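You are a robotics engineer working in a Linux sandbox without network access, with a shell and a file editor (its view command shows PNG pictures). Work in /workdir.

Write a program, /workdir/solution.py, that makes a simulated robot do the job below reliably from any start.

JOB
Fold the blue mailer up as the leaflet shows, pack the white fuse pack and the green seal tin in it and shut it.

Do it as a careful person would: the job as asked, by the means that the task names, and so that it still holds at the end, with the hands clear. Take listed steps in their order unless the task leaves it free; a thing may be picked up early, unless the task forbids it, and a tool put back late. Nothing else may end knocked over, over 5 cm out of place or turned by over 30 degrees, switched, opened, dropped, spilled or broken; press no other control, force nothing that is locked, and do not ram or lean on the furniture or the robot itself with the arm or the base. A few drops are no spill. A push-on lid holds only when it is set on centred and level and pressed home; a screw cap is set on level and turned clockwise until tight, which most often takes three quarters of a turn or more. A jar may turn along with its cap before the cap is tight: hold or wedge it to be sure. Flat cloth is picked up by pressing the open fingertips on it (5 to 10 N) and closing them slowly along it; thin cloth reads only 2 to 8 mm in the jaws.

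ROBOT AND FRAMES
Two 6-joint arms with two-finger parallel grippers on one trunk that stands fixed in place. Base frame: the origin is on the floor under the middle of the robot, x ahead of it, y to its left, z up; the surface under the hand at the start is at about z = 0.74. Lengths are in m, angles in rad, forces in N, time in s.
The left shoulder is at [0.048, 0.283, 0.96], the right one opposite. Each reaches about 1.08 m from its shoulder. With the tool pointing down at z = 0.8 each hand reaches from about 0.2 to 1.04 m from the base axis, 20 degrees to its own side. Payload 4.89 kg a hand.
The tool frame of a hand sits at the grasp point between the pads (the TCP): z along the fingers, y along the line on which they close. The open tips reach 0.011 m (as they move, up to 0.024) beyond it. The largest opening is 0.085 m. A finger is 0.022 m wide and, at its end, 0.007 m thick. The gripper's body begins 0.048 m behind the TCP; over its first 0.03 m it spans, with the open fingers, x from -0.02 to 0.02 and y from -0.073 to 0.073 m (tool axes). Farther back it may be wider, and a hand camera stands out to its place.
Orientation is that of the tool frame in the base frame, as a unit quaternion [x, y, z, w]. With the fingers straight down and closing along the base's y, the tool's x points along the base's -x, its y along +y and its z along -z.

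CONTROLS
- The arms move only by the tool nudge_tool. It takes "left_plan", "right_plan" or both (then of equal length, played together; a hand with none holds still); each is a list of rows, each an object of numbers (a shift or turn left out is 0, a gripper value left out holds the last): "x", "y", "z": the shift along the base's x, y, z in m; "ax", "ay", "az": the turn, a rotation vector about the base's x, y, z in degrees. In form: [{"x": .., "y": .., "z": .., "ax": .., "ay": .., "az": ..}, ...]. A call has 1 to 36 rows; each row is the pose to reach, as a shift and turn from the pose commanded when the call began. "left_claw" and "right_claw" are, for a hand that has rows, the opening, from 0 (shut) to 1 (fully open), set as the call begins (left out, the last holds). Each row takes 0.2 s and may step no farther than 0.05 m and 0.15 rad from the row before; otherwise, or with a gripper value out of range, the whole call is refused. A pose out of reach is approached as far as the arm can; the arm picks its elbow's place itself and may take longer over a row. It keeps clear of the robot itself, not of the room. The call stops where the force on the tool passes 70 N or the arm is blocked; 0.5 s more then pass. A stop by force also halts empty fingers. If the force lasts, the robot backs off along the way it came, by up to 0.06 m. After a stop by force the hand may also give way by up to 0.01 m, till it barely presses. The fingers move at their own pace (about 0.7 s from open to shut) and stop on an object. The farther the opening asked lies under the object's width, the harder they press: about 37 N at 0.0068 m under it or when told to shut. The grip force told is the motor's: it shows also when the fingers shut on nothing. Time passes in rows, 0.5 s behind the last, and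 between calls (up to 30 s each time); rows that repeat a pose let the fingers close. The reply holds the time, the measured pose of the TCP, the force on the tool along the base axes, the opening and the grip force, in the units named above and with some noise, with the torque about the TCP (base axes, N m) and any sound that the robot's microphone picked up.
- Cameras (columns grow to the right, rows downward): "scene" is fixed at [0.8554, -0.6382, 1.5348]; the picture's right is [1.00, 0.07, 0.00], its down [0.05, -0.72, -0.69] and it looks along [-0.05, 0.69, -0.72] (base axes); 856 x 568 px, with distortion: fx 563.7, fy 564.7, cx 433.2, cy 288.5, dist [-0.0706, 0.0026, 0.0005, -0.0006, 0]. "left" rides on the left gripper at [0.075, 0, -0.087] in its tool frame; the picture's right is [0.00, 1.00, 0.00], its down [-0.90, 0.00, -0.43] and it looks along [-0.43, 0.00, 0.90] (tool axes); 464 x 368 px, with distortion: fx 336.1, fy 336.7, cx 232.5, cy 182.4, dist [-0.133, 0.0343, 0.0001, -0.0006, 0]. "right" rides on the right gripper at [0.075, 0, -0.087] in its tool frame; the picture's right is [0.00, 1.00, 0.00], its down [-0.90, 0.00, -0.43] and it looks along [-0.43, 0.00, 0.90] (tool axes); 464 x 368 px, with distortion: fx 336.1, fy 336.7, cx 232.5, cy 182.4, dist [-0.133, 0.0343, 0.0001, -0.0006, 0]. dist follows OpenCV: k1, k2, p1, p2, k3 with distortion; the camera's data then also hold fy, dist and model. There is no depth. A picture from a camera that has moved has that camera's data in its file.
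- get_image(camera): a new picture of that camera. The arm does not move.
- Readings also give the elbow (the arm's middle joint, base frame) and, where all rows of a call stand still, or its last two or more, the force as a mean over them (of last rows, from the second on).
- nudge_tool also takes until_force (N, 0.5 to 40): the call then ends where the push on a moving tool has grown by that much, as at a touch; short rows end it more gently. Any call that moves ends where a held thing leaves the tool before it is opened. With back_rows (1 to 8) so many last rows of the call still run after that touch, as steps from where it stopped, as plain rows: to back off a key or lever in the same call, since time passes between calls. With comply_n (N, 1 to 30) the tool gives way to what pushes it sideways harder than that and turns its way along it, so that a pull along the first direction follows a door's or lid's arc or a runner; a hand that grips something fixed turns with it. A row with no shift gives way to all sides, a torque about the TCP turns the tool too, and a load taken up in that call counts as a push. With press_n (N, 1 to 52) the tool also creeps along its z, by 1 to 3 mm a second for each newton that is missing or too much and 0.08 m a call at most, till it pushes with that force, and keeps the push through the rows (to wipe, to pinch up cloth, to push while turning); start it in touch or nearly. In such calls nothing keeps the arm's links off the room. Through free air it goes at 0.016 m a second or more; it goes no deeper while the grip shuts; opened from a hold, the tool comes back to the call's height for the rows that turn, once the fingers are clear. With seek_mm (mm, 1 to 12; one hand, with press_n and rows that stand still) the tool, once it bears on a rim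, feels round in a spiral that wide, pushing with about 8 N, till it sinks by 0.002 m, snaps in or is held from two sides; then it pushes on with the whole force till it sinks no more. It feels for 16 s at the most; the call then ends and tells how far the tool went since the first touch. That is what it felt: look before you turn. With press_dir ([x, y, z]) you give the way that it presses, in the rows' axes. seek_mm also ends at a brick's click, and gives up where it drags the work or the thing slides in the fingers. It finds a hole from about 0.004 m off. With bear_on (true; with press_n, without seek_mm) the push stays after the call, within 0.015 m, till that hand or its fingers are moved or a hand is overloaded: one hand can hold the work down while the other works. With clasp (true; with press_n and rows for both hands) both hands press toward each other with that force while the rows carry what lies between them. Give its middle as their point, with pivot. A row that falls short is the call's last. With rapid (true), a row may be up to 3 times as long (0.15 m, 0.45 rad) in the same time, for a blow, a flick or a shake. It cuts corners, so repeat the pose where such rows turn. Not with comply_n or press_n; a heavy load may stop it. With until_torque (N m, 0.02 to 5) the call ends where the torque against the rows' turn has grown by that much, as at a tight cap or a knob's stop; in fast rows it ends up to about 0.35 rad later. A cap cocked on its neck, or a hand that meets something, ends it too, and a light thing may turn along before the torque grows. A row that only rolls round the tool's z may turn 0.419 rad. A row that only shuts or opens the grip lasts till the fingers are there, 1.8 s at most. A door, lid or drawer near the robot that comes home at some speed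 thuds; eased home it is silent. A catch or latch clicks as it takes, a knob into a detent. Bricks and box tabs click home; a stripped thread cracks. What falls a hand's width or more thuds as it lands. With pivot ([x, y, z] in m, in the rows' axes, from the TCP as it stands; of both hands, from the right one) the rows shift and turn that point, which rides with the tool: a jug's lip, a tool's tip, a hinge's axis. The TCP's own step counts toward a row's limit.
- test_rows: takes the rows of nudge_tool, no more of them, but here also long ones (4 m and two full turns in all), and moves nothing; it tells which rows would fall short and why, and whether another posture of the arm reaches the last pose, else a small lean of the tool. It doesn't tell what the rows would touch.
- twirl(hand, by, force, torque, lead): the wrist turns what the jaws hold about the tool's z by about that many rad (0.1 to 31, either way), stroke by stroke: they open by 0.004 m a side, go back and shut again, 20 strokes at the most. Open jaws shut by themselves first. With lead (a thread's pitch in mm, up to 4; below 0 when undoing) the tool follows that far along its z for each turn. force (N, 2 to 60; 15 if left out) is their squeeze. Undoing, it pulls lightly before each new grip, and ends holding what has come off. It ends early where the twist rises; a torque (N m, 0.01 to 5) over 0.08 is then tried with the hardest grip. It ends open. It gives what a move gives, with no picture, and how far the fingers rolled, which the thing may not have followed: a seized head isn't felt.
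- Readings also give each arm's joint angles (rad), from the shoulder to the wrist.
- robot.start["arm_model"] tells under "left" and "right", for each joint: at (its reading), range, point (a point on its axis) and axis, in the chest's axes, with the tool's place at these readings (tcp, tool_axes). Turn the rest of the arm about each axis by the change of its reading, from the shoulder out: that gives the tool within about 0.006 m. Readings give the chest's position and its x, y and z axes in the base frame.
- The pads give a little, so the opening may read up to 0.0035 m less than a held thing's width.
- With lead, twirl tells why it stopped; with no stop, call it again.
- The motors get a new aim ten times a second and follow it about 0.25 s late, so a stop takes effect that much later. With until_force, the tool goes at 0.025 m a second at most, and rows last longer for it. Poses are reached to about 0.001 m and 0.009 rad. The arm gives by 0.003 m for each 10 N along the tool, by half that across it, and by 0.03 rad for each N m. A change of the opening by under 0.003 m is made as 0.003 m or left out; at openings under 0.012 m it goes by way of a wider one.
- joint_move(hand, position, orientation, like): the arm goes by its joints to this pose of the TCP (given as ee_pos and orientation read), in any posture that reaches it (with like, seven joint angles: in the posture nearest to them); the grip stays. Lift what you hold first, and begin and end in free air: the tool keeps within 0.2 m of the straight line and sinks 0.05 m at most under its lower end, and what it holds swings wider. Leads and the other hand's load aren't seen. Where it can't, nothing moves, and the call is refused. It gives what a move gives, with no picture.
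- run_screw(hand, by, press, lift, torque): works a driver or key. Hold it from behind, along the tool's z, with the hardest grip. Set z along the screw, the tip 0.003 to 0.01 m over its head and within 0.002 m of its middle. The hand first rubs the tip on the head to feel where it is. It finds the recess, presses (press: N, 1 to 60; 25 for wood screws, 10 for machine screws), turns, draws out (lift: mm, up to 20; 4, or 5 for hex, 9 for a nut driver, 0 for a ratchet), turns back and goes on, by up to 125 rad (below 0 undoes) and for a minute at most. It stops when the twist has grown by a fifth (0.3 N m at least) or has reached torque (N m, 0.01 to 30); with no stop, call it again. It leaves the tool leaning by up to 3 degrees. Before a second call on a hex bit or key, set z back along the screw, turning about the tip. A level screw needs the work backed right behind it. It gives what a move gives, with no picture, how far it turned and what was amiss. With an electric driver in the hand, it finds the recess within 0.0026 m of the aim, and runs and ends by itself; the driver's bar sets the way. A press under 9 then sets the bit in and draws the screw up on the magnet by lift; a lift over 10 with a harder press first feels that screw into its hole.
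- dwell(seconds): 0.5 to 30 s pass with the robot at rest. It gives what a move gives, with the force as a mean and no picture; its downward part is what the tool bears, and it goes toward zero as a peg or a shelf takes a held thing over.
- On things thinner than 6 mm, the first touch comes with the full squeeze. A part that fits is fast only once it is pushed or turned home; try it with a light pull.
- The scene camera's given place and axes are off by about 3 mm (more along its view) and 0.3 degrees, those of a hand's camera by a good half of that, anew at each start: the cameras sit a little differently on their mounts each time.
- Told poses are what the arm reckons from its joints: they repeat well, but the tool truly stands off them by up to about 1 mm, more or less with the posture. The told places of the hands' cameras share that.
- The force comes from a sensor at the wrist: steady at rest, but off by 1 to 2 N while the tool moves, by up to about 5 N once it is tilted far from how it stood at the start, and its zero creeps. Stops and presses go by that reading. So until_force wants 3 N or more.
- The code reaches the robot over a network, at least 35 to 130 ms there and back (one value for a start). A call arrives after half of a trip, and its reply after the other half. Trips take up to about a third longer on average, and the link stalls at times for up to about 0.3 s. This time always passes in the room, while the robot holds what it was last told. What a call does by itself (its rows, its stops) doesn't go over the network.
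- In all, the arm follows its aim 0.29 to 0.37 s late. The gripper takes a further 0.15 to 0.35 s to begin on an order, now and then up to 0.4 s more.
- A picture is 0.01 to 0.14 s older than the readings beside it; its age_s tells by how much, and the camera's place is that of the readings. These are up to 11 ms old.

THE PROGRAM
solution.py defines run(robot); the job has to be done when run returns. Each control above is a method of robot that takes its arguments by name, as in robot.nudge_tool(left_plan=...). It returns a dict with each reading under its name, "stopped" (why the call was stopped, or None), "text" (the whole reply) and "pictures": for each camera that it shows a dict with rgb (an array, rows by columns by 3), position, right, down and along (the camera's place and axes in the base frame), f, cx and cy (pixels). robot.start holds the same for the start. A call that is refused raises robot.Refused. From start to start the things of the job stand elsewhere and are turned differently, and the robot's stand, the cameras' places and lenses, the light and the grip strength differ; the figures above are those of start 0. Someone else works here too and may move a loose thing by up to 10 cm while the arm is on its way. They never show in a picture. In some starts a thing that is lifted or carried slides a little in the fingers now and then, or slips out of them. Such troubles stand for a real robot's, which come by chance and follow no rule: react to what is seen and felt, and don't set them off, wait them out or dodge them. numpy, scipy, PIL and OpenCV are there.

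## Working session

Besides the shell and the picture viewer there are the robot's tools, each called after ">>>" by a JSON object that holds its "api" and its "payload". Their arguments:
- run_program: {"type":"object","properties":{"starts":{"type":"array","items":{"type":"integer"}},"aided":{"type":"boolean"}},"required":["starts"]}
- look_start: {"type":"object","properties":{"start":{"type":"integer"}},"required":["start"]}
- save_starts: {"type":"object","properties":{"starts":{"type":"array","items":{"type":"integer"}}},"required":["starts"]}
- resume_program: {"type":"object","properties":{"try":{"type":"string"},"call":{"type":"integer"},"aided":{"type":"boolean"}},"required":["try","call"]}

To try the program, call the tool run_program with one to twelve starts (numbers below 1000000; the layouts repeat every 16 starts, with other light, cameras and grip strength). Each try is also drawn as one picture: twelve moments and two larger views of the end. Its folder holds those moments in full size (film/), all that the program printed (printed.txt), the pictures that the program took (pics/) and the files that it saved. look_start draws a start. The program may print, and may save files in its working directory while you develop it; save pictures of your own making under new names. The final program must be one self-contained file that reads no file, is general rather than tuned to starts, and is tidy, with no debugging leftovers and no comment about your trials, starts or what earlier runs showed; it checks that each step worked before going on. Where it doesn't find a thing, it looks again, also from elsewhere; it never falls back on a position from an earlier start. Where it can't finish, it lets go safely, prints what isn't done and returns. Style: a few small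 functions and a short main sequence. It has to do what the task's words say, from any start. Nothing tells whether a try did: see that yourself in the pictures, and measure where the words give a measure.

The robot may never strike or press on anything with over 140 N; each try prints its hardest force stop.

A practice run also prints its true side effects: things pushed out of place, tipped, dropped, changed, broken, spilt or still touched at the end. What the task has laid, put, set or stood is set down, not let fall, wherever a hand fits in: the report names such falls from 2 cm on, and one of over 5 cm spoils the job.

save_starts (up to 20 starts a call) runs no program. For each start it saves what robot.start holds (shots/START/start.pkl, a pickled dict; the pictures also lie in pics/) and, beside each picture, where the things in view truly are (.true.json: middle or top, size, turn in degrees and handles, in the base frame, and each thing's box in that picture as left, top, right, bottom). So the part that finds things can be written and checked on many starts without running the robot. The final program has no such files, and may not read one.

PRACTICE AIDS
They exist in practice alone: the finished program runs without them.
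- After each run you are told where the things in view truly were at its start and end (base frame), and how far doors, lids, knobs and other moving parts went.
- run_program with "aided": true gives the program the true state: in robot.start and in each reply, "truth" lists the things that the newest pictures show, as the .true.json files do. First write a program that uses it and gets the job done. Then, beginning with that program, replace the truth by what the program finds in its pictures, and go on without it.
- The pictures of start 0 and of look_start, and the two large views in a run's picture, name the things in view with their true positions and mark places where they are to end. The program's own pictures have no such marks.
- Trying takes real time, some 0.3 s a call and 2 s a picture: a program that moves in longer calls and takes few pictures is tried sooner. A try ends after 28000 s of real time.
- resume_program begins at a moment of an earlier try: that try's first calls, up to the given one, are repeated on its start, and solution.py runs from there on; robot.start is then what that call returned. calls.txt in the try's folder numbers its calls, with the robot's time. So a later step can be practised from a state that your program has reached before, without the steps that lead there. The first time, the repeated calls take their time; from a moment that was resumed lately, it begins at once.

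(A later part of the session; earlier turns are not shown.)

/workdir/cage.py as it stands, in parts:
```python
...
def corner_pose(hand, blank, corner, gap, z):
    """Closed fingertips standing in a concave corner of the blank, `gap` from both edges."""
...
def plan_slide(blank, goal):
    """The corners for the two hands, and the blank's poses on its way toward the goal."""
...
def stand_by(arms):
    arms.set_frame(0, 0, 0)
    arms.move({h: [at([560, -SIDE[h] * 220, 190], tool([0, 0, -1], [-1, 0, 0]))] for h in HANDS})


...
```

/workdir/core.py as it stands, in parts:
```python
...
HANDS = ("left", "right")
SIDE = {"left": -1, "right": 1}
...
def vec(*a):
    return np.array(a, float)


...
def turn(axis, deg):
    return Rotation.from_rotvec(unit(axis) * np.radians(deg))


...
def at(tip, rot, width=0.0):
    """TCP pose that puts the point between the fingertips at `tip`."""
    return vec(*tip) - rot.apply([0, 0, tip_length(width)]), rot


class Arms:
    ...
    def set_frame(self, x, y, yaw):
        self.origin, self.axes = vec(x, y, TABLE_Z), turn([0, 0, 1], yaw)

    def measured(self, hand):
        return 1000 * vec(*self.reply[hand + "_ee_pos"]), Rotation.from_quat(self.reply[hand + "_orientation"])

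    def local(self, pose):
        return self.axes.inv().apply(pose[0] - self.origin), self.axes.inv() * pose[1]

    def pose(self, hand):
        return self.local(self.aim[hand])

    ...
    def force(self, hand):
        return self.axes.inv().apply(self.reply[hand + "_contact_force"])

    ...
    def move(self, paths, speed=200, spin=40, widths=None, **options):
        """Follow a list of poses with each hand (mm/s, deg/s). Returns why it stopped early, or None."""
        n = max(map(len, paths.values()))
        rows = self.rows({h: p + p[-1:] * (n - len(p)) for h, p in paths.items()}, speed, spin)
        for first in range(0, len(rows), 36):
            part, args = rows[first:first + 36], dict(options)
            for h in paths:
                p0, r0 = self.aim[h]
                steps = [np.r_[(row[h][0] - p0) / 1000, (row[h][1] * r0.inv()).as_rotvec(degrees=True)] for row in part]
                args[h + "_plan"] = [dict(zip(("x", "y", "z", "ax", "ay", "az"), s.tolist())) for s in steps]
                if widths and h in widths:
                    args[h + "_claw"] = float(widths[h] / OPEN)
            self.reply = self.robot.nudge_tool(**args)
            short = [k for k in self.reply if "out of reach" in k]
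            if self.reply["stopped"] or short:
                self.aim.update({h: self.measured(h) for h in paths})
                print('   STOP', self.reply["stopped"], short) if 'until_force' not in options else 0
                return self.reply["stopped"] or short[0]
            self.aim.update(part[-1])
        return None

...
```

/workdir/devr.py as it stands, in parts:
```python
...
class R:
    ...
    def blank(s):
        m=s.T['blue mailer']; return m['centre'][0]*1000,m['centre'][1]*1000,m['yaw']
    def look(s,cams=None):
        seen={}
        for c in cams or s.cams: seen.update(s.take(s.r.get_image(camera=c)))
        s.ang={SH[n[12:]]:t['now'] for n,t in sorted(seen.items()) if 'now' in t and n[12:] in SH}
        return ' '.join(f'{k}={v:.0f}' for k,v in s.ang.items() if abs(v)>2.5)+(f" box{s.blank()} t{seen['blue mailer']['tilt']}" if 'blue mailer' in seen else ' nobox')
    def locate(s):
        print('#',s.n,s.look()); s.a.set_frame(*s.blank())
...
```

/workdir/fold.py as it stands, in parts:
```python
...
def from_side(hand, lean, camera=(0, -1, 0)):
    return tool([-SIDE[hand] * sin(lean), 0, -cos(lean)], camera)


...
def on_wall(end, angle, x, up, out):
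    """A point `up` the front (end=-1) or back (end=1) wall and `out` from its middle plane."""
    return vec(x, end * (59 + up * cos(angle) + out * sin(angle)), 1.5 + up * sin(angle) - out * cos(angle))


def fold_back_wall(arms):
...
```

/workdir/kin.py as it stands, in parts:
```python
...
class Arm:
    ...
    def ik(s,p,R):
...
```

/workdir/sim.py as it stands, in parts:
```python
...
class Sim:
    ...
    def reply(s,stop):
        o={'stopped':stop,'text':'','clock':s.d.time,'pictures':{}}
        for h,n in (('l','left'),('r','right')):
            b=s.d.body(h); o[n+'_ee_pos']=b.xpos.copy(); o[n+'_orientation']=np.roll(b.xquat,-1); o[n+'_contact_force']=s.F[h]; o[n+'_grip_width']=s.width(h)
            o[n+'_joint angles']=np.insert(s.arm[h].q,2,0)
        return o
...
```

>>> {"api": "run_program", "payload": {"starts": [13], "aided": true}}

```text
start 13: the program ran to its end; ended at 129 s after 50 calls; force stops 0; side effects: none; picture: runs/015_start13/film.png
truly, at the start (base frame, m): blue mailer middle [0.75, -0.007, 0.741], turned -93.0 degrees; white fuse pack middle [0.749, 0.314, 0.749], turned 180.0 degrees; blue mailer inside top [0.754, -0.007, 0.743], turned -93.0 degrees; green seal tin middle [0.734, -0.315, 0.749], turned -176.0 degrees; blue mailer left inner wall middle [0.761, 0.192, 0.741], turned to 0.0 degrees (shut 90.0, open 0.0); blue mailer left wall top middle [0.759, 0.158, 0.741], turned to 0.0 degrees (shut 90.0, open 0.0); blue mailer left front ear middle [0.668, 0.119, 0.741], turned to -0.0 degrees (shut 90.0, open 0.0); blue mailer left outer wall middle [0.758, 0.123, 0.741], turned to -0.0 degrees (shut 90.0, open 0.0); blue mailer right front ear middle [0.655, -0.123, 0.741], turned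 to -0.0 degrees (shut 90.0, open 0.0); blue mailer right inner wall middle [0.74, -0.206, 0.741], turned to 0.0 degrees (shut 90.0, open 0.0); blue mailer left back ear middle [0.846, 0.109, 0.741], turned to 0.0 degrees (shut 90.0, open 0.0); blue mailer right wall top middle [0.741, -0.171, 0.741], turned to 0.0 degrees (shut 90.0, open 0.0); blue mailer right outer wall middle [0.743, -0.137, 0.741], turned to -0.0 degrees (shut 90.0, open 0.0); blue mailer front wall middle [0.66, -0.002, 0.741], turned to 0.0 degrees (shut 90.0, open 0.0); blue mailer left lid wing middle [0.936, 0.094, 0.741], turned to 0.0 degrees (shut 90.0, open 0.0); blue mailer right back ear middle [0.833, -0.133, 0.741], turned to 0.0 degrees (shut 90.0, open 0.0)
truly, at the end (base frame, m): blue mailer middle [0.674, -0.003, 0.741], turned -87.0 degrees; white fuse pack middle [0.749, 0.314, 0.749], turned 180.0 degrees; blue mailer inside top [0.678, -0.002, 0.743], turned -87.0 degrees; green seal tin middle [0.734, -0.315, 0.749], turned -176.0 degrees; blue mailer right front ear middle [0.615, -0.127, 0.771], turned to -0.0 degrees (shut 90.0, open 0.0); blue mailer left front ear middle [0.604, 0.115, 0.771], turned to -0.1 degrees (shut 90.0, open 0.0); blue mailer left inner wall middle [0.664, 0.196, 0.742], turned to 0.0 degrees (shut 90.0, open 0.0); blue mailer right inner wall middle [0.684, -0.202, 0.742], turned to -0.0 degrees (shut 90.0, open 0.0); blue mailer left wall top middle [0.666, 0.162, 0.742], turned to -0.0 degrees (shut 90.0, open 0.0); blue mailer right wall top middle [0.682, -0.167, 0.742], turned to 0.0 degrees (shut 90.0, open 0.0); blue mailer left outer wall middle [0.668, 0.127, 0.742], turned to 0.0 degrees (shut 90.0, open 0.0); blue mailer right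 outer wall middle [0.68, -0.132, 0.742], turned to 0.0 degrees (shut 90.0, open 0.0); blue mailer front wall middle [0.609, -0.006, 0.772], turned to 79.6 degrees (shut 90.0, open 0.0); blue mailer left back ear middle [0.757, 0.123, 0.742], turned to 0.1 degrees (shut 90.0, open 0.0); blue mailer right back ear middle [0.769, -0.119, 0.742], turned to 0.0 degrees (shut 90.0, open 0.0); blue mailer back wall middle [0.765, 0.002, 0.741], turned to -0.0 degrees (shut 90.0, open 0.0)
truly, parts that move: blue mailer left inner wall turns from 90 (shut) to 0 (open) degrees: 0 at the start, 0 to 0.1 on the way, 0 at the end; blue mailer left wall top turns from 90 (shut) to 0 (open) degrees: 0 at the start, 0 to 0 on the way, -0 at the end; blue mailer left front ear turns from 90 (shut) to 0 (open) degrees: -0 at the start, -0.1 to 0.1 on the way, -0.1 at the end; blue mailer left outer wall turns from 90 (shut) to 0 (open) degrees: -0 at the start, -0 to -0 on the way, 0 at the end; blue mailer right front ear turns from 90 (shut) to 0 (open) degrees: -0 at the start, -0 to 0.7 on the way, -0 at the end; blue mailer right inner wall turns from 90 (shut) to 0 (open) degrees: 0 at the start, 0 to 0 on the way, -0 at the end; blue mailer left back ear turns from 90 (shut) to 0 (open) degrees: 0 at the start, 0 to 0.1 on the way, 0.1 at the end; blue mailer right wall top turns from 90 (shut) to 0 (open) degrees: 0 at the start, 0 to 0 on the way, 0 at the end
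# 1  box(750.0, -7.0, -93.0) t0
touch [array([ 0.5, -0.1,  1.8]), array([0.3, 0.1, 1.6])] [array([-0.3, -0.1,  4. ]), array([-0.1, -0.6,  4.7])]
end [array([ 0.2, -0.4,  1.9]), array([-0.1, -0.2, -0.2])] [array([ 2.3, -0.6,  5.7]), array([-0.3,  0.2, -0.2])]
9 slid l[ 0  0 -1] r[1 0 0]  box(673.0, -2.0, -88.0) t0
12 seesaw l[-5 -4 30] r[1 1 0]  box(673.0, -2.0, -88.0) t0
14 under l[-4 -4 30] r[0 1 0]  box(673.0, -2.0, -88.0) t0
16 off l[-1 -1  1] r[0 2 0]  box(673.0, -2.0, -88.0) t0
20 held l[-2 -2 20] r[1 1 0]  box(673.0, -2.0, -88.0) t0
22 raised l[-3 -1 20] r[1 2 0]  box(673.0, -2.0, -88.0) t0
24 raised l[-2 -1 20] r[1 2 0]  box(673.0, -2.0, -88.0) t0
   STOP None ['right hand out of reach, approached as far as the arm can']
26 over l[-3 -1 20] r[1 1 0]  box(673.0, -2.0, -88.0) t0
28 set l[-2 -1 20] r[1 1 0]  box(673.0, -2.0, -88.0) t0
   STOP None ['right hand out of reach, approached as far as the arm can']
32 back wall l[0 0 0] r[0 1 0]  box(673.0, -2.0, -88.0) t0
38 below l[-2 -4 18] r[ 0 -6  0]  box(673.0, -3.0, -88.0) t0
40 raised l[ 0 -1 17] r[ 0 -2 -4] F=66 box(675.0, -3.0, -87.0) t0
42 over l[ 0  0 17] r[ 0 -3  3] F=134 box(675.0, -3.0, -87.0) t0
44 set l[ 0  0 17] r[ 0 -2  4] F=134 box(675.0, -3.0, -87.0) t0
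49 front wall l[1 0 0] r[0 0 0] F=80 box(674.0, -3.0, -87.0) t0
```

View /workdir/runs/015_start13/film.png

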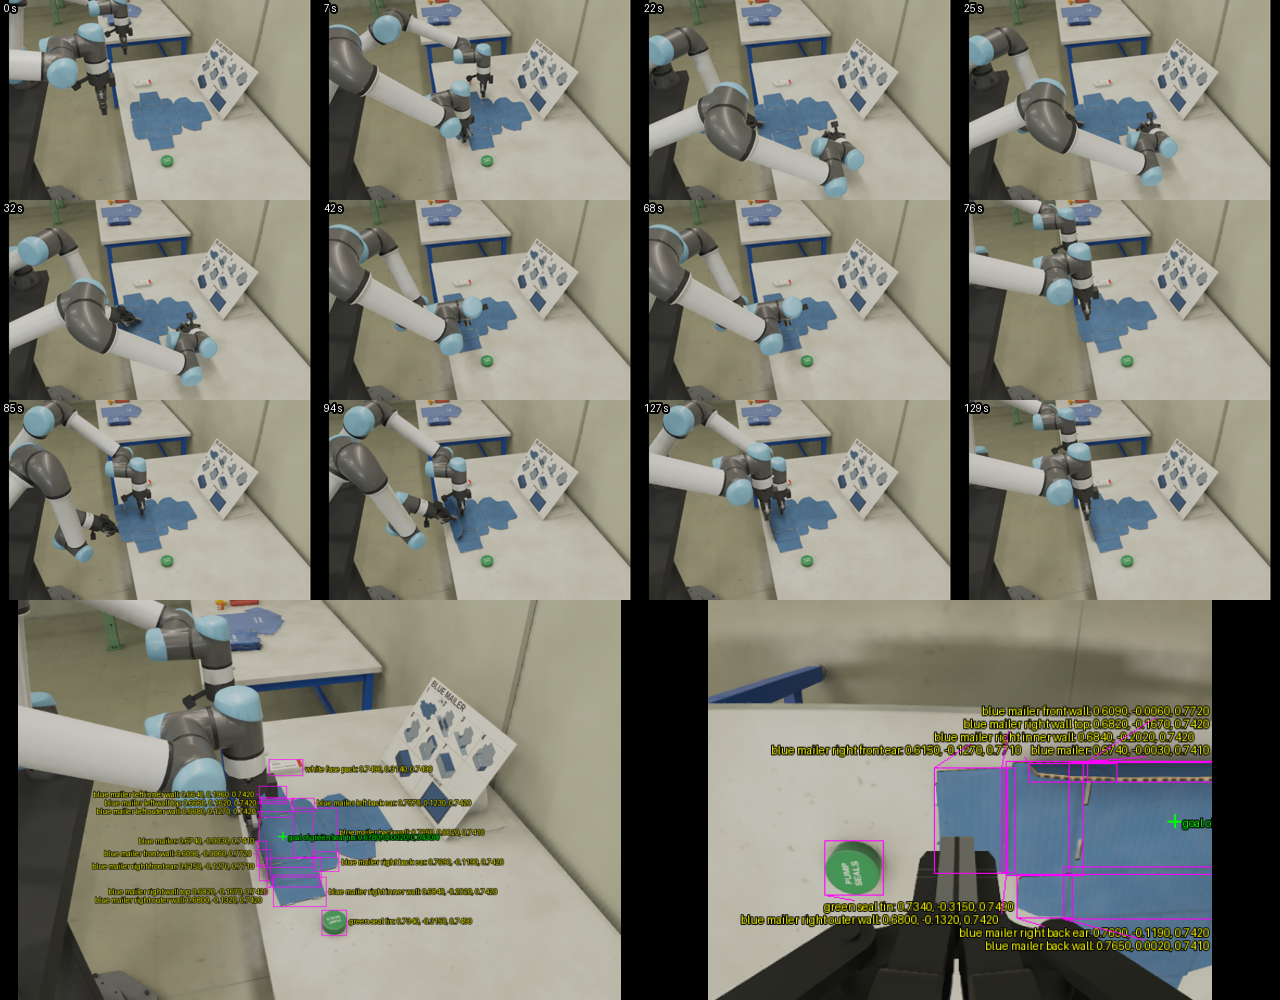

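```bash
cd /workdir; python - <<'EOF'
s=open('core.py').read()
s=s.replace("""print('   STOP', self.reply["stopped"], short) if 'until_force' not in options else 0""","""print('   STOP', self.reply["stopped"], {k: self.reply[k] for k in short}, self.robot.test_rows(**{k: v for k, v in args.items() if 'plan' in k})['text'][:300] if short else '') if 'until_force' not in options else 0""")
open('core.py','w').write(s)
EOF
cat > solution.py <<'EOF'
import sys; sys.path.insert(0,'/workdir')
from devr import *
import cage
from core import *
def run(robot):
    r=R(robot,looks=('under','held','set','back wall')); a=r.a
    cage.stand_by(a); r.locate(); a.set_frame(0,0,0)
    corners,way=cage.plan_slide(r.blank(),(612,0,-90))
    def poses(steps,gap,z): return {h:[cage.corner_pose(h,p,corners[h],gap,z) for p in steps] for h in HANDS}
    a.move(poses(way[:1],9,60),widths={"left":0,"right":0}); a.move(poses(way[:1],9,5),speed=100); a.move(poses(way[:1],9,.3),speed=20)
    for w in way:
        a.move(poses([w],vec(1.5,.5),.3),speed=50)
        print(np.round(w),[np.round(a.local(a.measured(h))[0]-a.pose(h)[0],1) for h in HANDS],[a.force(h) for h in HANDS],r.look())
    a.move({h:poses(way[-1:],6,2)[h]+poses(way[-1:],6,100)[h] for h in HANDS},speed=100); cage.stand_by(a); r.locate()
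    fold.fold_back_wall(a)
EOF
```

```text
(no output)
```

>>> {"api": "run_program", "payload": {"starts": [13], "aided": true}}

```text
start 13: the program ran to its end; ended at 82 s after 47 calls; force stops 0; side effects: none; picture: runs/016_start13/film.png
truly, at the start (base frame, m): blue mailer middle [0.75, -0.007, 0.741], turned -93.0 degrees; white fuse pack middle [0.749, 0.314, 0.749], turned 180.0 degrees; blue mailer inside top [0.754, -0.007, 0.743], turned -93.0 degrees; green seal tin middle [0.734, -0.315, 0.749], turned -176.0 degrees; blue mailer left inner wall middle [0.761, 0.192, 0.741], turned to 0.0 degrees (shut 90.0, open 0.0); blue mailer left wall top middle [0.759, 0.158, 0.741], turned to 0.0 degrees (shut 90.0, open 0.0); blue mailer left front ear middle [0.668, 0.119, 0.741], turned to -0.0 degrees (shut 90.0, open 0.0); blue mailer left outer wall middle [0.758, 0.123, 0.741], turned to -0.0 degrees (shut 90.0, open 0.0); blue mailer right front ear middle [0.655, -0.123, 0.741], turned to -0.0 degrees (shut 90.0, open 0.0); blue mailer right inner wall middle [0.74, -0.206, 0.741], turned to 0.0 degrees (shut 90.0, open 0.0); blue mailer left back ear middle [0.846, 0.109, 0.741], turned to 0.0 degrees (shut 90.0, open 0.0); blue mailer right wall top middle [0.741, -0.171, 0.741], turned to 0.0 degrees (shut 90.0, open 0.0); blue mailer right outer wall middle [0.743, -0.137, 0.741], turned to -0.0 degrees (shut 90.0, open 0.0); blue mailer front wall middle [0.66, -0.002, 0.741], turned to 0.0 degrees (shut 90.0, open 0.0); blue mailer left lid wing middle [0.936, 0.094, 0.741], turned to 0.0 degrees (shut 90.0, open 0.0); blue mailer right back ear middle [0.833, -0.133, 0.741], turned to 0.0 degrees (shut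 90.0, open 0.0)
truly, at the end (base frame, m): blue mailer middle [0.599, 0.001, 0.742], turned -114.0 degrees; white fuse pack middle [0.749, 0.314, 0.749], turned 180.0 degrees; blue mailer inside top [0.602, -0.001, 0.743], turned -114.0 degrees; green seal tin middle [0.734, -0.315, 0.749], turned -176.0 degrees; blue mailer right lid wing middle [0.643, -0.14, 0.856], turned to 7.5 degrees (shut 90.0, open 0.0); blue mailer right back ear middle [0.612, -0.139, 0.77], turned to 0.0 degrees (shut 90.0, open 0.0); blue mailer right inner wall middle [0.517, -0.181, 0.742], turned to 0.0 degrees (shut 90.0, open 0.0); blue mailer right wall top middle [0.531, -0.15, 0.742], turned to 0.0 degrees (shut 90.0, open 0.0); blue mailer tuck flap middle [0.716, -0.053, 0.935], turned to 0.0 degrees (shut 90.0, open 0.0); blue mailer left front ear middle [0.567, 0.148, 0.741], turned to 0.1 degrees (shut 90.0, open 0.0); blue mailer right outer wall middle [0.545, -0.118, 0.742], turned to 0.1 degrees (shut 90.0, open 0.0); blue mailer lid middle [0.69, -0.041, 0.855], turned to 1.1 degrees (shut 90.0, open 0.0); blue mailer left wall top middle [0.667, 0.151, 0.742], turned to 0.5 degrees (shut 90.0, open 0.0); blue mailer left inner wall middle [0.681, 0.182, 0.742], turned to -0.0 degrees (shut 90.0, open 0.0); blue mailer left outer wall middle [0.652, 0.119, 0.742], turned to -0.0 degrees (shut 90.0, open 0.0); blue mailer right front ear middle [0.467, -0.073, 0.742], turned to 0.1 degrees (shut 90.0, open 0.0)
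truly, parts that move: blue mailer left inner wall turns from 90 (shut) to 0 (open) degrees: 0 at the start, 0 to 0 on the way, -0 at the end; blue mailer left wall top turns from 90 (shut) to 0 (open) degrees: 0 at the start, 0 to 0.5 on the way, 0.5 at the end; blue mailer left front ear turns from 90 (shut) to 0 (open) degrees: -0 at the start, -0 to 0.1 on the way, 0.1 at the end; blue mailer left outer wall turns from 90 (shut) to 0 (open) degrees: -0 at the start, -0.2 to 0.2 on the way, -0 at the end; blue mailer right front ear turns from 90 (shut) to 0 (open) degrees: -0 at the start, -0 to 0.4 on the way, 0.1 at the end; blue mailer right inner wall turns from 90 (shut) to 0 (open) degrees: 0 at the start, 0 to 0 on the way, 0 at the end; blue mailer left back ear turns from 90 (shut) to 0 (open) degrees: 0 at the start, 0 to 0 on the way, 0 at the end; blue mailer right wall top turns from 90 (shut) to 0 (open) degrees: 0 at the start, 0 to 0 on the way, 0 at the end
, -0.4, -0.1])] [array([1. , 0.6, 2.2]), array([ 0.6, -0.9, -0.4])]  box(733.0, -6.0, -92.0) t0
[711.  -4. -93.] [array([0.4, 0.2, 2.4]), array([ 0. , -0.6,  0.3])] [array([ 2.2, -0.3,  5.9]), array([ 0.5, -0.7,  0. ])]  box(719.0, -4.0, -92.0) t0
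[691.  -3. -93.] [array([0.8, 0.8, 2.3]), array([-0.2, -0.3,  0.4])] [array([3.3, 0.3, 6. ]), array([ 0.3, -1.5,  1.4])]  box(704.0, -2.0, -91.0) t0
[671.  -1. -93.] [array([0.5, 0.1, 2.5]), array([-0.4, -0.2,  0. ])] [array([ 2.6, -0.4,  5.7]), array([ 0.1, -0.5,  0.3])]  box(689.0, -1.0, -91.0) t0
[651.   0. -93.] [array([ 0.9, -0.7,  2.3]), array([ 0.3, -0.5,  0.1])] [array([2.6, 0.1, 5.9]), array([ 0.8, -0.4, -0.3])]  box(675.0, 1.0, -91.0) t0
[632.   1. -93.] [array([ 0.5, -0.4,  2.5]), array([-0.5, -0.2,  0. ])] [array([2.1, 0.5, 6. ]), array([ 0.6, -1. , -0.6])]  box(660.0, 3.0, -91.0) t0
[612.   3. -93.] [array([ 0.1, -0.6,  2.4]), array([ 0.3, -0.3,  0. ])] [array([2.8, 0. , 6.2]), array([ 0.7, -0.3, -0.7])]  box(645.0, 4.0, -90.0) t0
[612.   0. -90.] [array([ 0.6, -0.7,  2.4]), array([ 0.2, -0.3,  0.3])] [array([ 2.7, -2.1,  7.2]), array([ 0.1,  0.1, -0.1])]  box(641.0, 4.0, -88.0) t0
# 25  box(642.0, 5.0, -88.0) t0
28 seesaw l[-1 -1  3] r[0 1 1] 
29 under l[ 0 -1  3] r[1 2 0] F=-3 box(637.0, 5.0, -88.0) t19
31 off l[-1 -1  1] r[ 1  1 -1] 
35 held l[-3 -1 24] r[ 1  2 -1] B=10 lid=5 Rw=14 box(641.0, 5.0, -88.0) t0
37 raised l[-4 -2 24] r[ 2  3 -2] 
38 raised l[-3 -2 24] r[2 3 1] 
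   STOP None {'right hand out of reach, approached as far as the arm can': 'row 22 (row 22: joint 6 at its end (1 is at the shoulder); short by 0.003 m and 0.14 rad)'} right hand would fall short: row 2, 3, 4, 5, 6, 7, 8, 9, 10, 11, 12, 13, 14, 15, 16, 17, 18, 19, 20, 21, 22, 23, 24, 25, 26, 27, 28, 29, 30, 31, 32, 33, 34, 35 (row 2: joint 6 at its end (1 is at the shoulder); short by 0.006 m and 0.035 rad; another posture of the arm reaches the last pose)
39 over l[-3 -1 24] r[0 2 2] 
40 set l[-3 -1 24] r[1 1 1] B=124 lid=5 Rw=8 box(641.0, 5.0, -88.0) t0
   STOP None {'right hand out of reach, approached as far as the arm can': 'row 1 (row 1: joint 6 at its end (1 is at the shoulder); short by 0.002 m and 0.122 rad)'} right hand would fall short: row 1, 2, 3, 4, 5, 6, 7, 8, 9, 10, 11, 12, 13, 14, 15, 16, 17, 18, 19, 20, 21, 22, 23, 24 (row 1: joint 6 at its end (1 is at the shoulder); short by 0.002 m and 0.122 rad; another posture of the arm reaches the last pose)
44 back wall l[0 0 0] r[0 1 0] Rw=8 box(599.0, 1.0, -114.0) t0
```

```bash
cd /workdir; head -5 runs/016_start13/printed.txt | cut -c1-250; ls runs/016_start13/film runs/016_start13/pics | head -60; python - <<'EOF'
import cv2,numpy as np,glob
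f=sorted(glob.glob('runs/016_start13/pics/*scene.png'))
ims=[cv2.resize(cv2.imread(x)[200:440,250:570],None,fx=1.6,fy=1.6) for x in f[2:5]]
cv2.imwrite('view/a.png',np.hstack(ims))
EOF
```

```text
# 1  box(750.0, -7.0, -93.0) t0
[750.  -7. -93.] [array([-0.1, -0.1, -0.3]), array([-0.1, -0.3, -0.4])] [array([ 0.1, -0.4, -0.3]), array([ 0.2, -0.2,  0. ])]  box(750.0, -7.0, -93.0) t0
[730.  -6. -93.] [array([-0. ,  0.2,  0.9]), array([-0.2, -0.4, -0.1])] [array([1. , 0.6, 2.2]), array([ 0.6, -0.9, -0.4])]  box(733.0, -6.0, -92.0) t0
[711.  -4. -93.] [array([0.4, 0.2, 2.4]), array([ 0. , -0.6,  0.3])] [array([ 2.2, -0.3,  5.9]), array([ 0.5, -0.7,  0. ])]  box(719.0, -4.0, -92.0) t0
[691.  -3. -93.] [array([0.8, 0.8, 2.3]), array([-0.2, -0.3,  0.4])] [array([3.3, 0.3, 6. ]), array([ 0.3, -1.5,  1.4])]  box(704.0, -2.0, -91.0) t0
runs/016_start13/film:
00_0s.png
01_7s.png
02_9s.png
03_11s.png
04_13s.png
05_16s.png
06_27s.png
07_34s.png
08_42s.png
09_72s.png
10_81s.png
11_82s.png

runs/016_start13/pics:
000_left.json
000_left.png
000_right.json
000_right.png
000_scene.json
000_scene.png
002_scene.json
002_scene.png
008_scene.json
008_scene.png
010_scene.json
010_scene.png
012_scene.json
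012_scene.png
014_scene.json
014_scene.png
016_scene.json
016_scene.png
018_scene.json
018_scene.png
020_scene.json
020_scene.png
022_scene.json
022_scene.png
024_scene.json
024_scene.png
027_scene.json
027_scene.png
032_scene.json
032_scene.png
039_scene.json
039_scene.png
048_scene.json
048_scene.png
054_scene.json
054_scene.png
```

View /workdir/view/a.png

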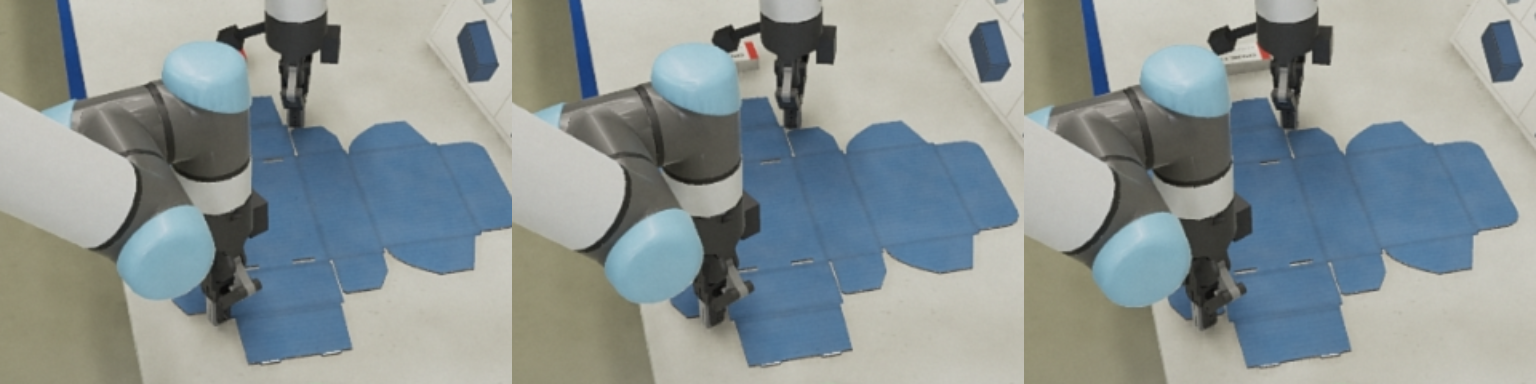

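```bash
cd /workdir; for i in 004 006 008; do echo "== $i"; sed -n '3,22p' runs/${i}_start13/solution.py | cut -c1-170; head -12 runs/${i}_start13/printed.txt | cut -c1-170; done
```

```text
== 004
def run(robot):
    d=Dev(robot); d.setbox()
    L=frame([0.45,0,-1],x=[0,-1,0])
    D=frame([0,0,-1],x=[0,-1,0])     # camera toward box front
    d.move(left=d.pose([-60,35,20],L),right=d.pose([55,-140,20],D),lc=0,rc=0)
    d.go('left',d.pose([-60,35,-5],L),v=0.003,until_force=4)
    d.rel('left',[0,0,0],press_n=15,bear_on=True,press_dir=[0,0,-1]); d.rep('press')
    d.go('right',d.pose([55,-140,0.8],D),v=0.005)
    d.rel('right',[0,12,0],v=0.001,until_force=4); d.rep('edge')
    p=d.tip('right'); r=62.5
    d.go('right',[d.pose(p+[0,r*(1-np.cos(t))+0.7,r*np.sin(t)],D) for t in np.radians(np.arange(3,31,3))],v=0.005); d.rep('30',['right'])
    def at(a):
        t=np.radians(a)
        if a<=90: return [55,-59-r*np.cos(t)-1.5*np.sin(t)-11,max(1,1.5+r*np.sin(t)-12)]
        return [55,-59-50*np.cos(t)-1.5*np.sin(t)-11,1.5+50*np.sin(t)-1.5*np.cos(t)]
    for A in (45,60,90,110,130,150):
        d.go('right',[d.pose(at(a),D) for a in np.linspace(30,A,8)]+[d.pose(at(A),D)]*4,v=0.01); d.rep(f'{A}',['right'])
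        d.look('held',('right',))
        d.go('right',[d.pose(at(a),D) for a in np.linspace(A,30,8)]+[d.pose([55,-140,10],D)]*4,v=0.01);  d.rep(f'{A}',['right'])
        d.look('free',('right',))
press l [-59.7  35.2   3.9] F[-0.2 -0.8  8.9] w0.0 r [  54.9 -140.5   19.9] F[ 0.7  0.6 -0.1] w0.0
edge l [-59.8  36.2   3.7] F[-0.3 -0.3 13.6] w0.0 r [  55.  -131.3    1.2] F[ 0.3 -0.3 -0.1] w0.0
30 r [  54.9 -121.9   32.2] F[ 0.6 -0.5 -0.6] w0.0
45 r [  54.7 -115.1   33.1] F[ 0.5 -0.1 -0.2] w0.0
# held  | box (array([-0.1,  2. ,  1. ]), 0, 0)
45 r [  55.4 -140.     9.7] F[ 0.1  0.7 -0.3] w0.0
# free  | box (array([-0.1,  2. ,  1. ]), 0, 0)
60 r [  54.8 -102.7   42.5] F[ 0.2  0.  -0.3] w0.0
# held  | box (array([-0.1,  2. ,  1. ]), 0, 0)
60 r [  54.9 -140.    10. ] F[0.2 0.3 0.1] w0.0
# free  | box (array([-0.1,  2. ,  1. ]), 0, 0)
90 r [ 55.  -71.5  51.3] F[ 0.6 -0.2  0.2] w0.0
== 006
def run(robot):
    d=Dev(robot); d.setbox()
    L=frame([0.45,0,-1],x=[0,-1,0])
    D=frame([0,0,-1],x=[0,-1,0])     # camera toward box front
    d.move(left=d.pose([-60,35,12],L),right=d.pose([55,-138,10],D),lc=0,rc=0)
    d.rel('left',[0,0,0],press_n=20,bear_on=True,press_dir=[0,0,-1]); d.rep('press')
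    d.go('right',d.pose([55,-136,-0.2],D),v=0.005)
    dr=[float(x) for x in d.B.apply([0,1,0])]
    d.go('right',[d.cmd['right']]*8,press_n=4,press_dir=dr); d.rep('edge')
    p=d.tip('right'); r=62.5
    d.go('right',[d.pose(p+[0,r*(1-np.cos(t)),r*np.sin(t)],D) for t in np.radians(np.arange(2,25,2))],v=0.005,press_n=4,press_dir=dr); d.rep('24')
    d.look('held',('right',))
    if d.T['blue mailer front wall']['now']<5: return
    def at(a):
        t=np.radians(a)
        if a<=90: return [55,-59-r*np.cos(t)-1.5*np.sin(t)-11,max(1,1.5+r*np.sin(t)-12)]
        return [55,-59-50*np.cos(t)-1.5*np.sin(t)-11,1.5+50*np.sin(t)-1.5*np.cos(t)]
    for A in (60,90,110,130,150):
        d.go('right',[d.pose(at(a),D) for a in np.linspace(30,A,6)]+[d.pose(at(A),D)]*4,v=0.02); d.rep(f'{A}',['right'])
        d.look('held',('right',))
press l [-59.8  34.4   5.6] F[-0.2  1.5  1.1] w0.0 r [  54.8 -138.4    9.8] F[ 0.5  0.5 -0.1] w0.0
edge l [-59.9  35.7   3.4] F[-0.5 -1.8 19.3] w0.0 r [  55.4 -130.9   -0.3] F[ 0.3 -3.3  1. ] w0.0
24 l [-59.9  36.    3.5] F[-0.7 -0.9 19.1] w0.0 r [  55.3 -114.4   24.9] F[ 0.4  0.3 -0.5] w0.0
# held F=1 | box (array([-0.2,  3. ,  1. ]), 1, 0)
== 008
def run(robot):
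    d=Dev(robot); d.setbox()
    L=frame([0.45,0,-1],x=[0,-1,0])
    D=frame([0,0,-1],x=[0,-1,0])     # camera toward box front
    d.move(left=d.pose([-30,20,10],L),right=d.pose([55,-138,10],D),lc=0,rc=0)
    d.go('left',[d.cmd['left']]*10,press_n=35,bear_on=True,press_dir=[0,0,-1]); d.rep('press')
    d.go('right',d.pose([55,-135,-0.2],D),v=0.005)
    y=-122.5
    d.go('right',[d.pose([55,y,-0.1],D)]*2,v=0.004); d.rep('pre')
    r=62.5
    for a,k in ((10,0),(15,0),(20,1),(30,4)):
        t=np.radians(a)
        d.go('right',[d.pose([55,y-k+r*(1-np.cos(t)),r*np.sin(t)],D)]*2,v=0.004); d.rep(f'a{a}',['right'])
    d.look('held',('right',))
    if d.T['blue mailer front wall']['now']<10: return
    def at(a):
        t=np.radians(a)
        if a<=90: return [55,-59-r*np.cos(t)-1.5*np.sin(t)-11,max(1,1.5+r*np.sin(t)-12)]
        return [55,-59-50*np.cos(t)-1.5*np.sin(t)-11,1.5+50*np.sin(t)-1.5*np.cos(t)]
    for A in (60,90,110,130,150):
press l [-30.   20.    2.8] F[-1.8 -9.2 34.9] w0.0 r [  55.3 -138.7   10.1] F[ 0.9  0.3 -0.3] w0.0
STOP stopped in row 5 (left hand): the force on the tool passed its limit at 70 N (the readings are from after the stop); the commanded pose is now the measured one
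pre l [-30.   24.    5.4] F[-0.9  0.3  5.2] w9.9 r [  56.1 -125.9   -0.2] F[-0.4  1.   2.2] w0.0
a10 r [  54.5 -122.3   11.4] F[ 0.5  0.1 -0.8] w0.0
a15 r [  54.8 -121.4   16.3] F[ 0.4  0.5 -1.1] w0.0
a20 r [  55.  -121.5   21.6] F[-0.3  0.3 -0.2] w0.0
a30 r [  54.4 -119.6   31.4] F[ 0.8  0.6 -0.1] w0.0
# held  | box (array([0.7, 6. , 1. ]), 1, 0)
```

```bash
cd /workdir; cat > solution.py <<'EOF'
import sys; sys.path.insert(0,'/workdir')
from devr import *
import cage
from core import *
def run(robot):
    r=R(robot); a=r.a
    cage.stand_by(a); r.locate()
    for name,az,z,sp,X in (('xface',0,.3,50,159),('yface',90,.3,50,163),('corner slow',20,.3,12,160),('corner fast',20,.3,50,160),('corner far',20,.3,50,195),('xface hi',0,1.2,50,159)):
        def P(y,zz): return {h:[at([SIDE[h]*X,y,zz],turn([0,0,1],SIDE[h]*az)*fold.DOWN)] for h in HANDS}
        x0=r.blank()[0]
        a.move(P(80,25),widths={'left':0,'right':0}); a.move(P(80,z),speed=40); a.move(P(48,z),speed=sp)
        o=[np.round(a.local(a.measured(h))[0]-a.pose(h)[0],1) for h in HANDS],[a.force(h) for h in HANDS]
        a.move(P(55,10),speed=40); r.look(); print(name,*o,x0-r.blank()[0],r.blank()); a.set_frame(*r.blank())
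EOF
```

```text
(no output)
```

>>> {"api": "resume_program", "payload": {"try": "runs/016_start13", "call": 1, "aided": true}}

```text
start 13: the program ran to its end; ended at 40 s after 32 calls; force stops 0; side effects: none; picture: runs/017_start13/film.png
truly, at the start (base frame, m): blue mailer middle [0.75, -0.007, 0.741], turned -93.0 degrees; white fuse pack middle [0.749, 0.314, 0.749], turned 180.0 degrees; blue mailer inside top [0.754, -0.007, 0.743], turned -93.0 degrees; green seal tin middle [0.734, -0.315, 0.749], turned -176.0 degrees; blue mailer left inner wall middle [0.761, 0.192, 0.741], turned to 0.0 degrees (shut 90.0, open 0.0); blue mailer left wall top middle [0.759, 0.158, 0.741], turned to 0.0 degrees (shut 90.0, open 0.0); blue mailer left front ear middle [0.668, 0.119, 0.741], turned to -0.0 degrees (shut 90.0, open 0.0); blue mailer left outer wall middle [0.758, 0.123, 0.741], turned to -0.0 degrees (shut 90.0, open 0.0); blue mailer right front ear middle [0.655, -0.123, 0.741], turned to -0.0 degrees (shut 90.0, open 0.0); blue mailer right inner wall middle [0.74, -0.206, 0.741], turned to 0.0 degrees (shut 90.0, open 0.0); blue mailer left back ear middle [0.846, 0.109, 0.741], turned to 0.0 degrees (shut 90.0, open 0.0); blue mailer right wall top middle [0.741, -0.171, 0.741], turned to 0.0 degrees (shut 90.0, open 0.0); blue mailer right outer wall middle [0.743, -0.137, 0.741], turned to -0.0 degrees (shut 90.0, open 0.0); blue mailer front wall middle [0.66, -0.002, 0.741], turned to 0.0 degrees (shut 90.0, open 0.0); blue mailer left lid wing middle [0.936, 0.094, 0.741], turned to 0.0 degrees (shut 90.0, open 0.0); blue mailer right back ear middle [0.833, -0.133, 0.741], turned to 0.0 degrees (shut 90.0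, open 0.0)
truly, at the end (base frame, m): blue mailer middle [0.617, -0.002, 0.742], turned -92.0 degrees; white fuse pack middle [0.749, 0.314, 0.749], turned 180.0 degrees; green seal tin middle [0.734, -0.315, 0.749], turned -176.0 degrees; blue mailer right back ear middle [0.702, -0.126, 0.742], turned to 0.0 degrees (shut 90.0, open 0.0); blue mailer left back ear middle [0.711, 0.116, 0.742], turned to 0.0 degrees (shut 90.0, open 0.0); blue mailer right wall top middle [0.612, -0.167, 0.742], turned to -0.1 degrees (shut 90.0, open 0.0); blue mailer left wall top middle [0.623, 0.163, 0.742], turned to 0.0 degrees (shut 90.0, open 0.0); blue mailer right outer wall middle [0.613, -0.132, 0.742], turned to 0.0 degrees (shut 90.0, open 0.0); blue mailer left outer wall middle [0.622, 0.128, 0.742], turned to -0.0 degrees (shut 90.0, open 0.0); blue mailer left inner wall middle [0.624, 0.197, 0.742], turned to -0.0 degrees (shut 90.0, open 0.0); blue mailer right inner wall middle [0.611, -0.201, 0.742], turned to 0.1 degrees (shut 90.0, open 0.0); blue mailer left lid wing middle [0.801, 0.102, 0.742], turned to 0.0 degrees (shut 90.0, open 0.0); blue mailer right lid wing middle [0.794, -0.118, 0.742], turned to 0.0 degrees (shut 90.0, open 0.0); blue mailer back wall middle [0.708, -0.005, 0.742], turned to -0.0 degrees (shut 90.0, open 0.0); blue mailer right front ear middle [0.524, -0.12, 0.742], turned to 0.0 degrees (shut 90.0, open 0.0); blue mailer left front ear middle [0.532, 0.122, 0.741], turned to 0.0 degrees (shut 90.0, open 0.0)
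truly, parts that move: blue mailer left inner wall turns from 90 (shut) to 0 (open) degrees: 0 at the start, 0 to 0 on the way, -0 at the end; blue mailer left wall top turns from 90 (shut) to 0 (open) degrees: 0 at the start, 0 to 0.4 on the way, 0 at the end; blue mailer left front ear turns from 90 (shut) to 0 (open) degrees: -0 at the start, -0 to -0 on the way, 0 at the end; blue mailer left outer wall turns from 90 (shut) to 0 (open) degrees: -0 at the start, -0 to -0 on the way, -0 at the end; blue mailer right front ear turns from 90 (shut) to 0 (open) degrees: -0 at the start, -0 to -0 on the way, 0 at the end; blue mailer right inner wall turns from 90 (shut) to 0 (open) degrees: 0 at the start, 0 to 0.1 on the way, 0.1 at the end; blue mailer left back ear turns from 90 (shut) to 0 (open) degrees: 0 at the start, 0 to 0 on the way, 0 at the end; blue mailer right wall top turns from 90 (shut) to 0 (open) degrees: 0 at the start, -0.1 to 0.5 on the way, -0.1 at the end
# 1  box(750.0, -7.0, -93.0) t0
xface [array([-0.2,  0.1,  0. ]), array([-0.2, -0.2,  0. ])] [array([ 0.4,  0.2, -0.2]), array([0.5, 0.3, 0.3])] 24.0 (726.0, -6.0, -93.0)
yface [array([-0.2,  0.2,  0.2]), array([-0.2,  0.7,  1.9])] [array([0.2, 0.2, 0.2]), array([0.3, 2.1, 3.4])] 17.0 (709.0, -5.0, -92.0)
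corner slow [array([-0.4,  0. ,  0.2]), array([-0.1, -0.6, -0.2])] [array([ 0.2,  0. , -0.8]), array([0.4, 0.7, 0. ])] 25.0 (684.0, -4.0, -92.0)
corner fast [array([ 0.1,  0.3, -0.2]), array([-0.1,  0.9,  1.9])] [array([ 0.6, -0.3,  0. ]), array([0.7, 2.8, 3.2])] 24.0 (660.0, -3.0, -92.0)
corner far [array([0.1, 0. , 0.3]), array([ 0.1, -0.3,  0.1])] [array([0.5, 0.4, 0. ]), array([-0. ,  0.3, -0.4])] 19.0 (641.0, -2.0, -92.0)
xface hi [array([ 0.1, -0. ,  0.4]), array([-0.2, -0.3,  0.3])] [array([ 0.3,  0.1, -0.1]), array([ 0.4,  1.2, -0.5])] 24.0 (617.0, -2.0, -92.0)
```

```bash
cd /workdir
python - <<'EOF'
from kin import *
from core import *
import fold
np.set_printoptions(precision=2,suppress=True)
print(Arm('right').rng.T)
B=turn([0,0,1],-90)
def run(h,poses):
    A=Arm(h); last=(A.tcp*1000,Rotation.from_matrix(A.R))
    for p,R in poses:
        p=vec(610,0,740)+B.apply(p); R=B*R
        for k in np.linspace(0,1,15): e=A.ik((last[0]+(p-last[0])*k)/1000,(Rotation.from_rotvec((R*last[1].inv()).as_rotvec()*k)*last[1]).as_matrix())
        last=(p,R); print(h,A.q,round(e*1000,1))
for cam in ((1,0,1),(0,-1,0),(1,-1,1)):
  print(cam)
  def scoop(angle):
    x,up,lean=(np.interp(angle,(90,135),v) for v in ((118,75),(130,110),(68,42)))
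    return at(fold.on_wall(1,angle,x,up,12),fold.from_side('right',lean,cam))
  run('right',[scoop(a) for a in (10,60,90,110,140)])
EOF
```

```text
[[-2.97 -1.66  0.03 -1.15 -2.97 -3.05]
 [ 2.97  1.95  2.86  4.76  2.97  3.05]]
(1, 0, 1)
right [-0.11  1.06  1.35  2.15  0.4   1.29] 0.1
right [-0.12  0.8   1.57  2.09  0.4   1.27] 0.1
right [-0.13  0.65  1.78  2.12  0.4   1.24] 0.0
right [-0.06  0.56  1.9   2.37  0.59  1.46] 0.1
right [ 0.06  0.52  1.99  2.56  0.84 -1.49] 0.0
(0, -1, 0)
right [-0.11  1.06  1.35  2.15  0.4  -0.28] 0.0
right [-0.12  0.8   1.57  2.09  0.4  -0.3 ] 0.1
right [-0.13  0.65  1.78  2.12  0.4  -0.33] 0.0
right [-0.06  0.56  1.9   2.37  0.59 -0.11] 0.1
right [0.06 0.52 1.99 2.56 0.84 0.08] 0.1
(1, -1, 1)
right [-0.11  1.06  1.35  2.15  0.4   0.22] 0.0
right [-0.12  0.8   1.57  2.09  0.4   0.2 ] 0.1
right [-0.13  0.65  1.78  2.12  0.4   0.17] 0.0
right [-0.06  0.56  1.9   2.37  0.59  0.16] 0.1
right [0.06 0.52 1.99 2.56 0.84 0.01] 0.1
```

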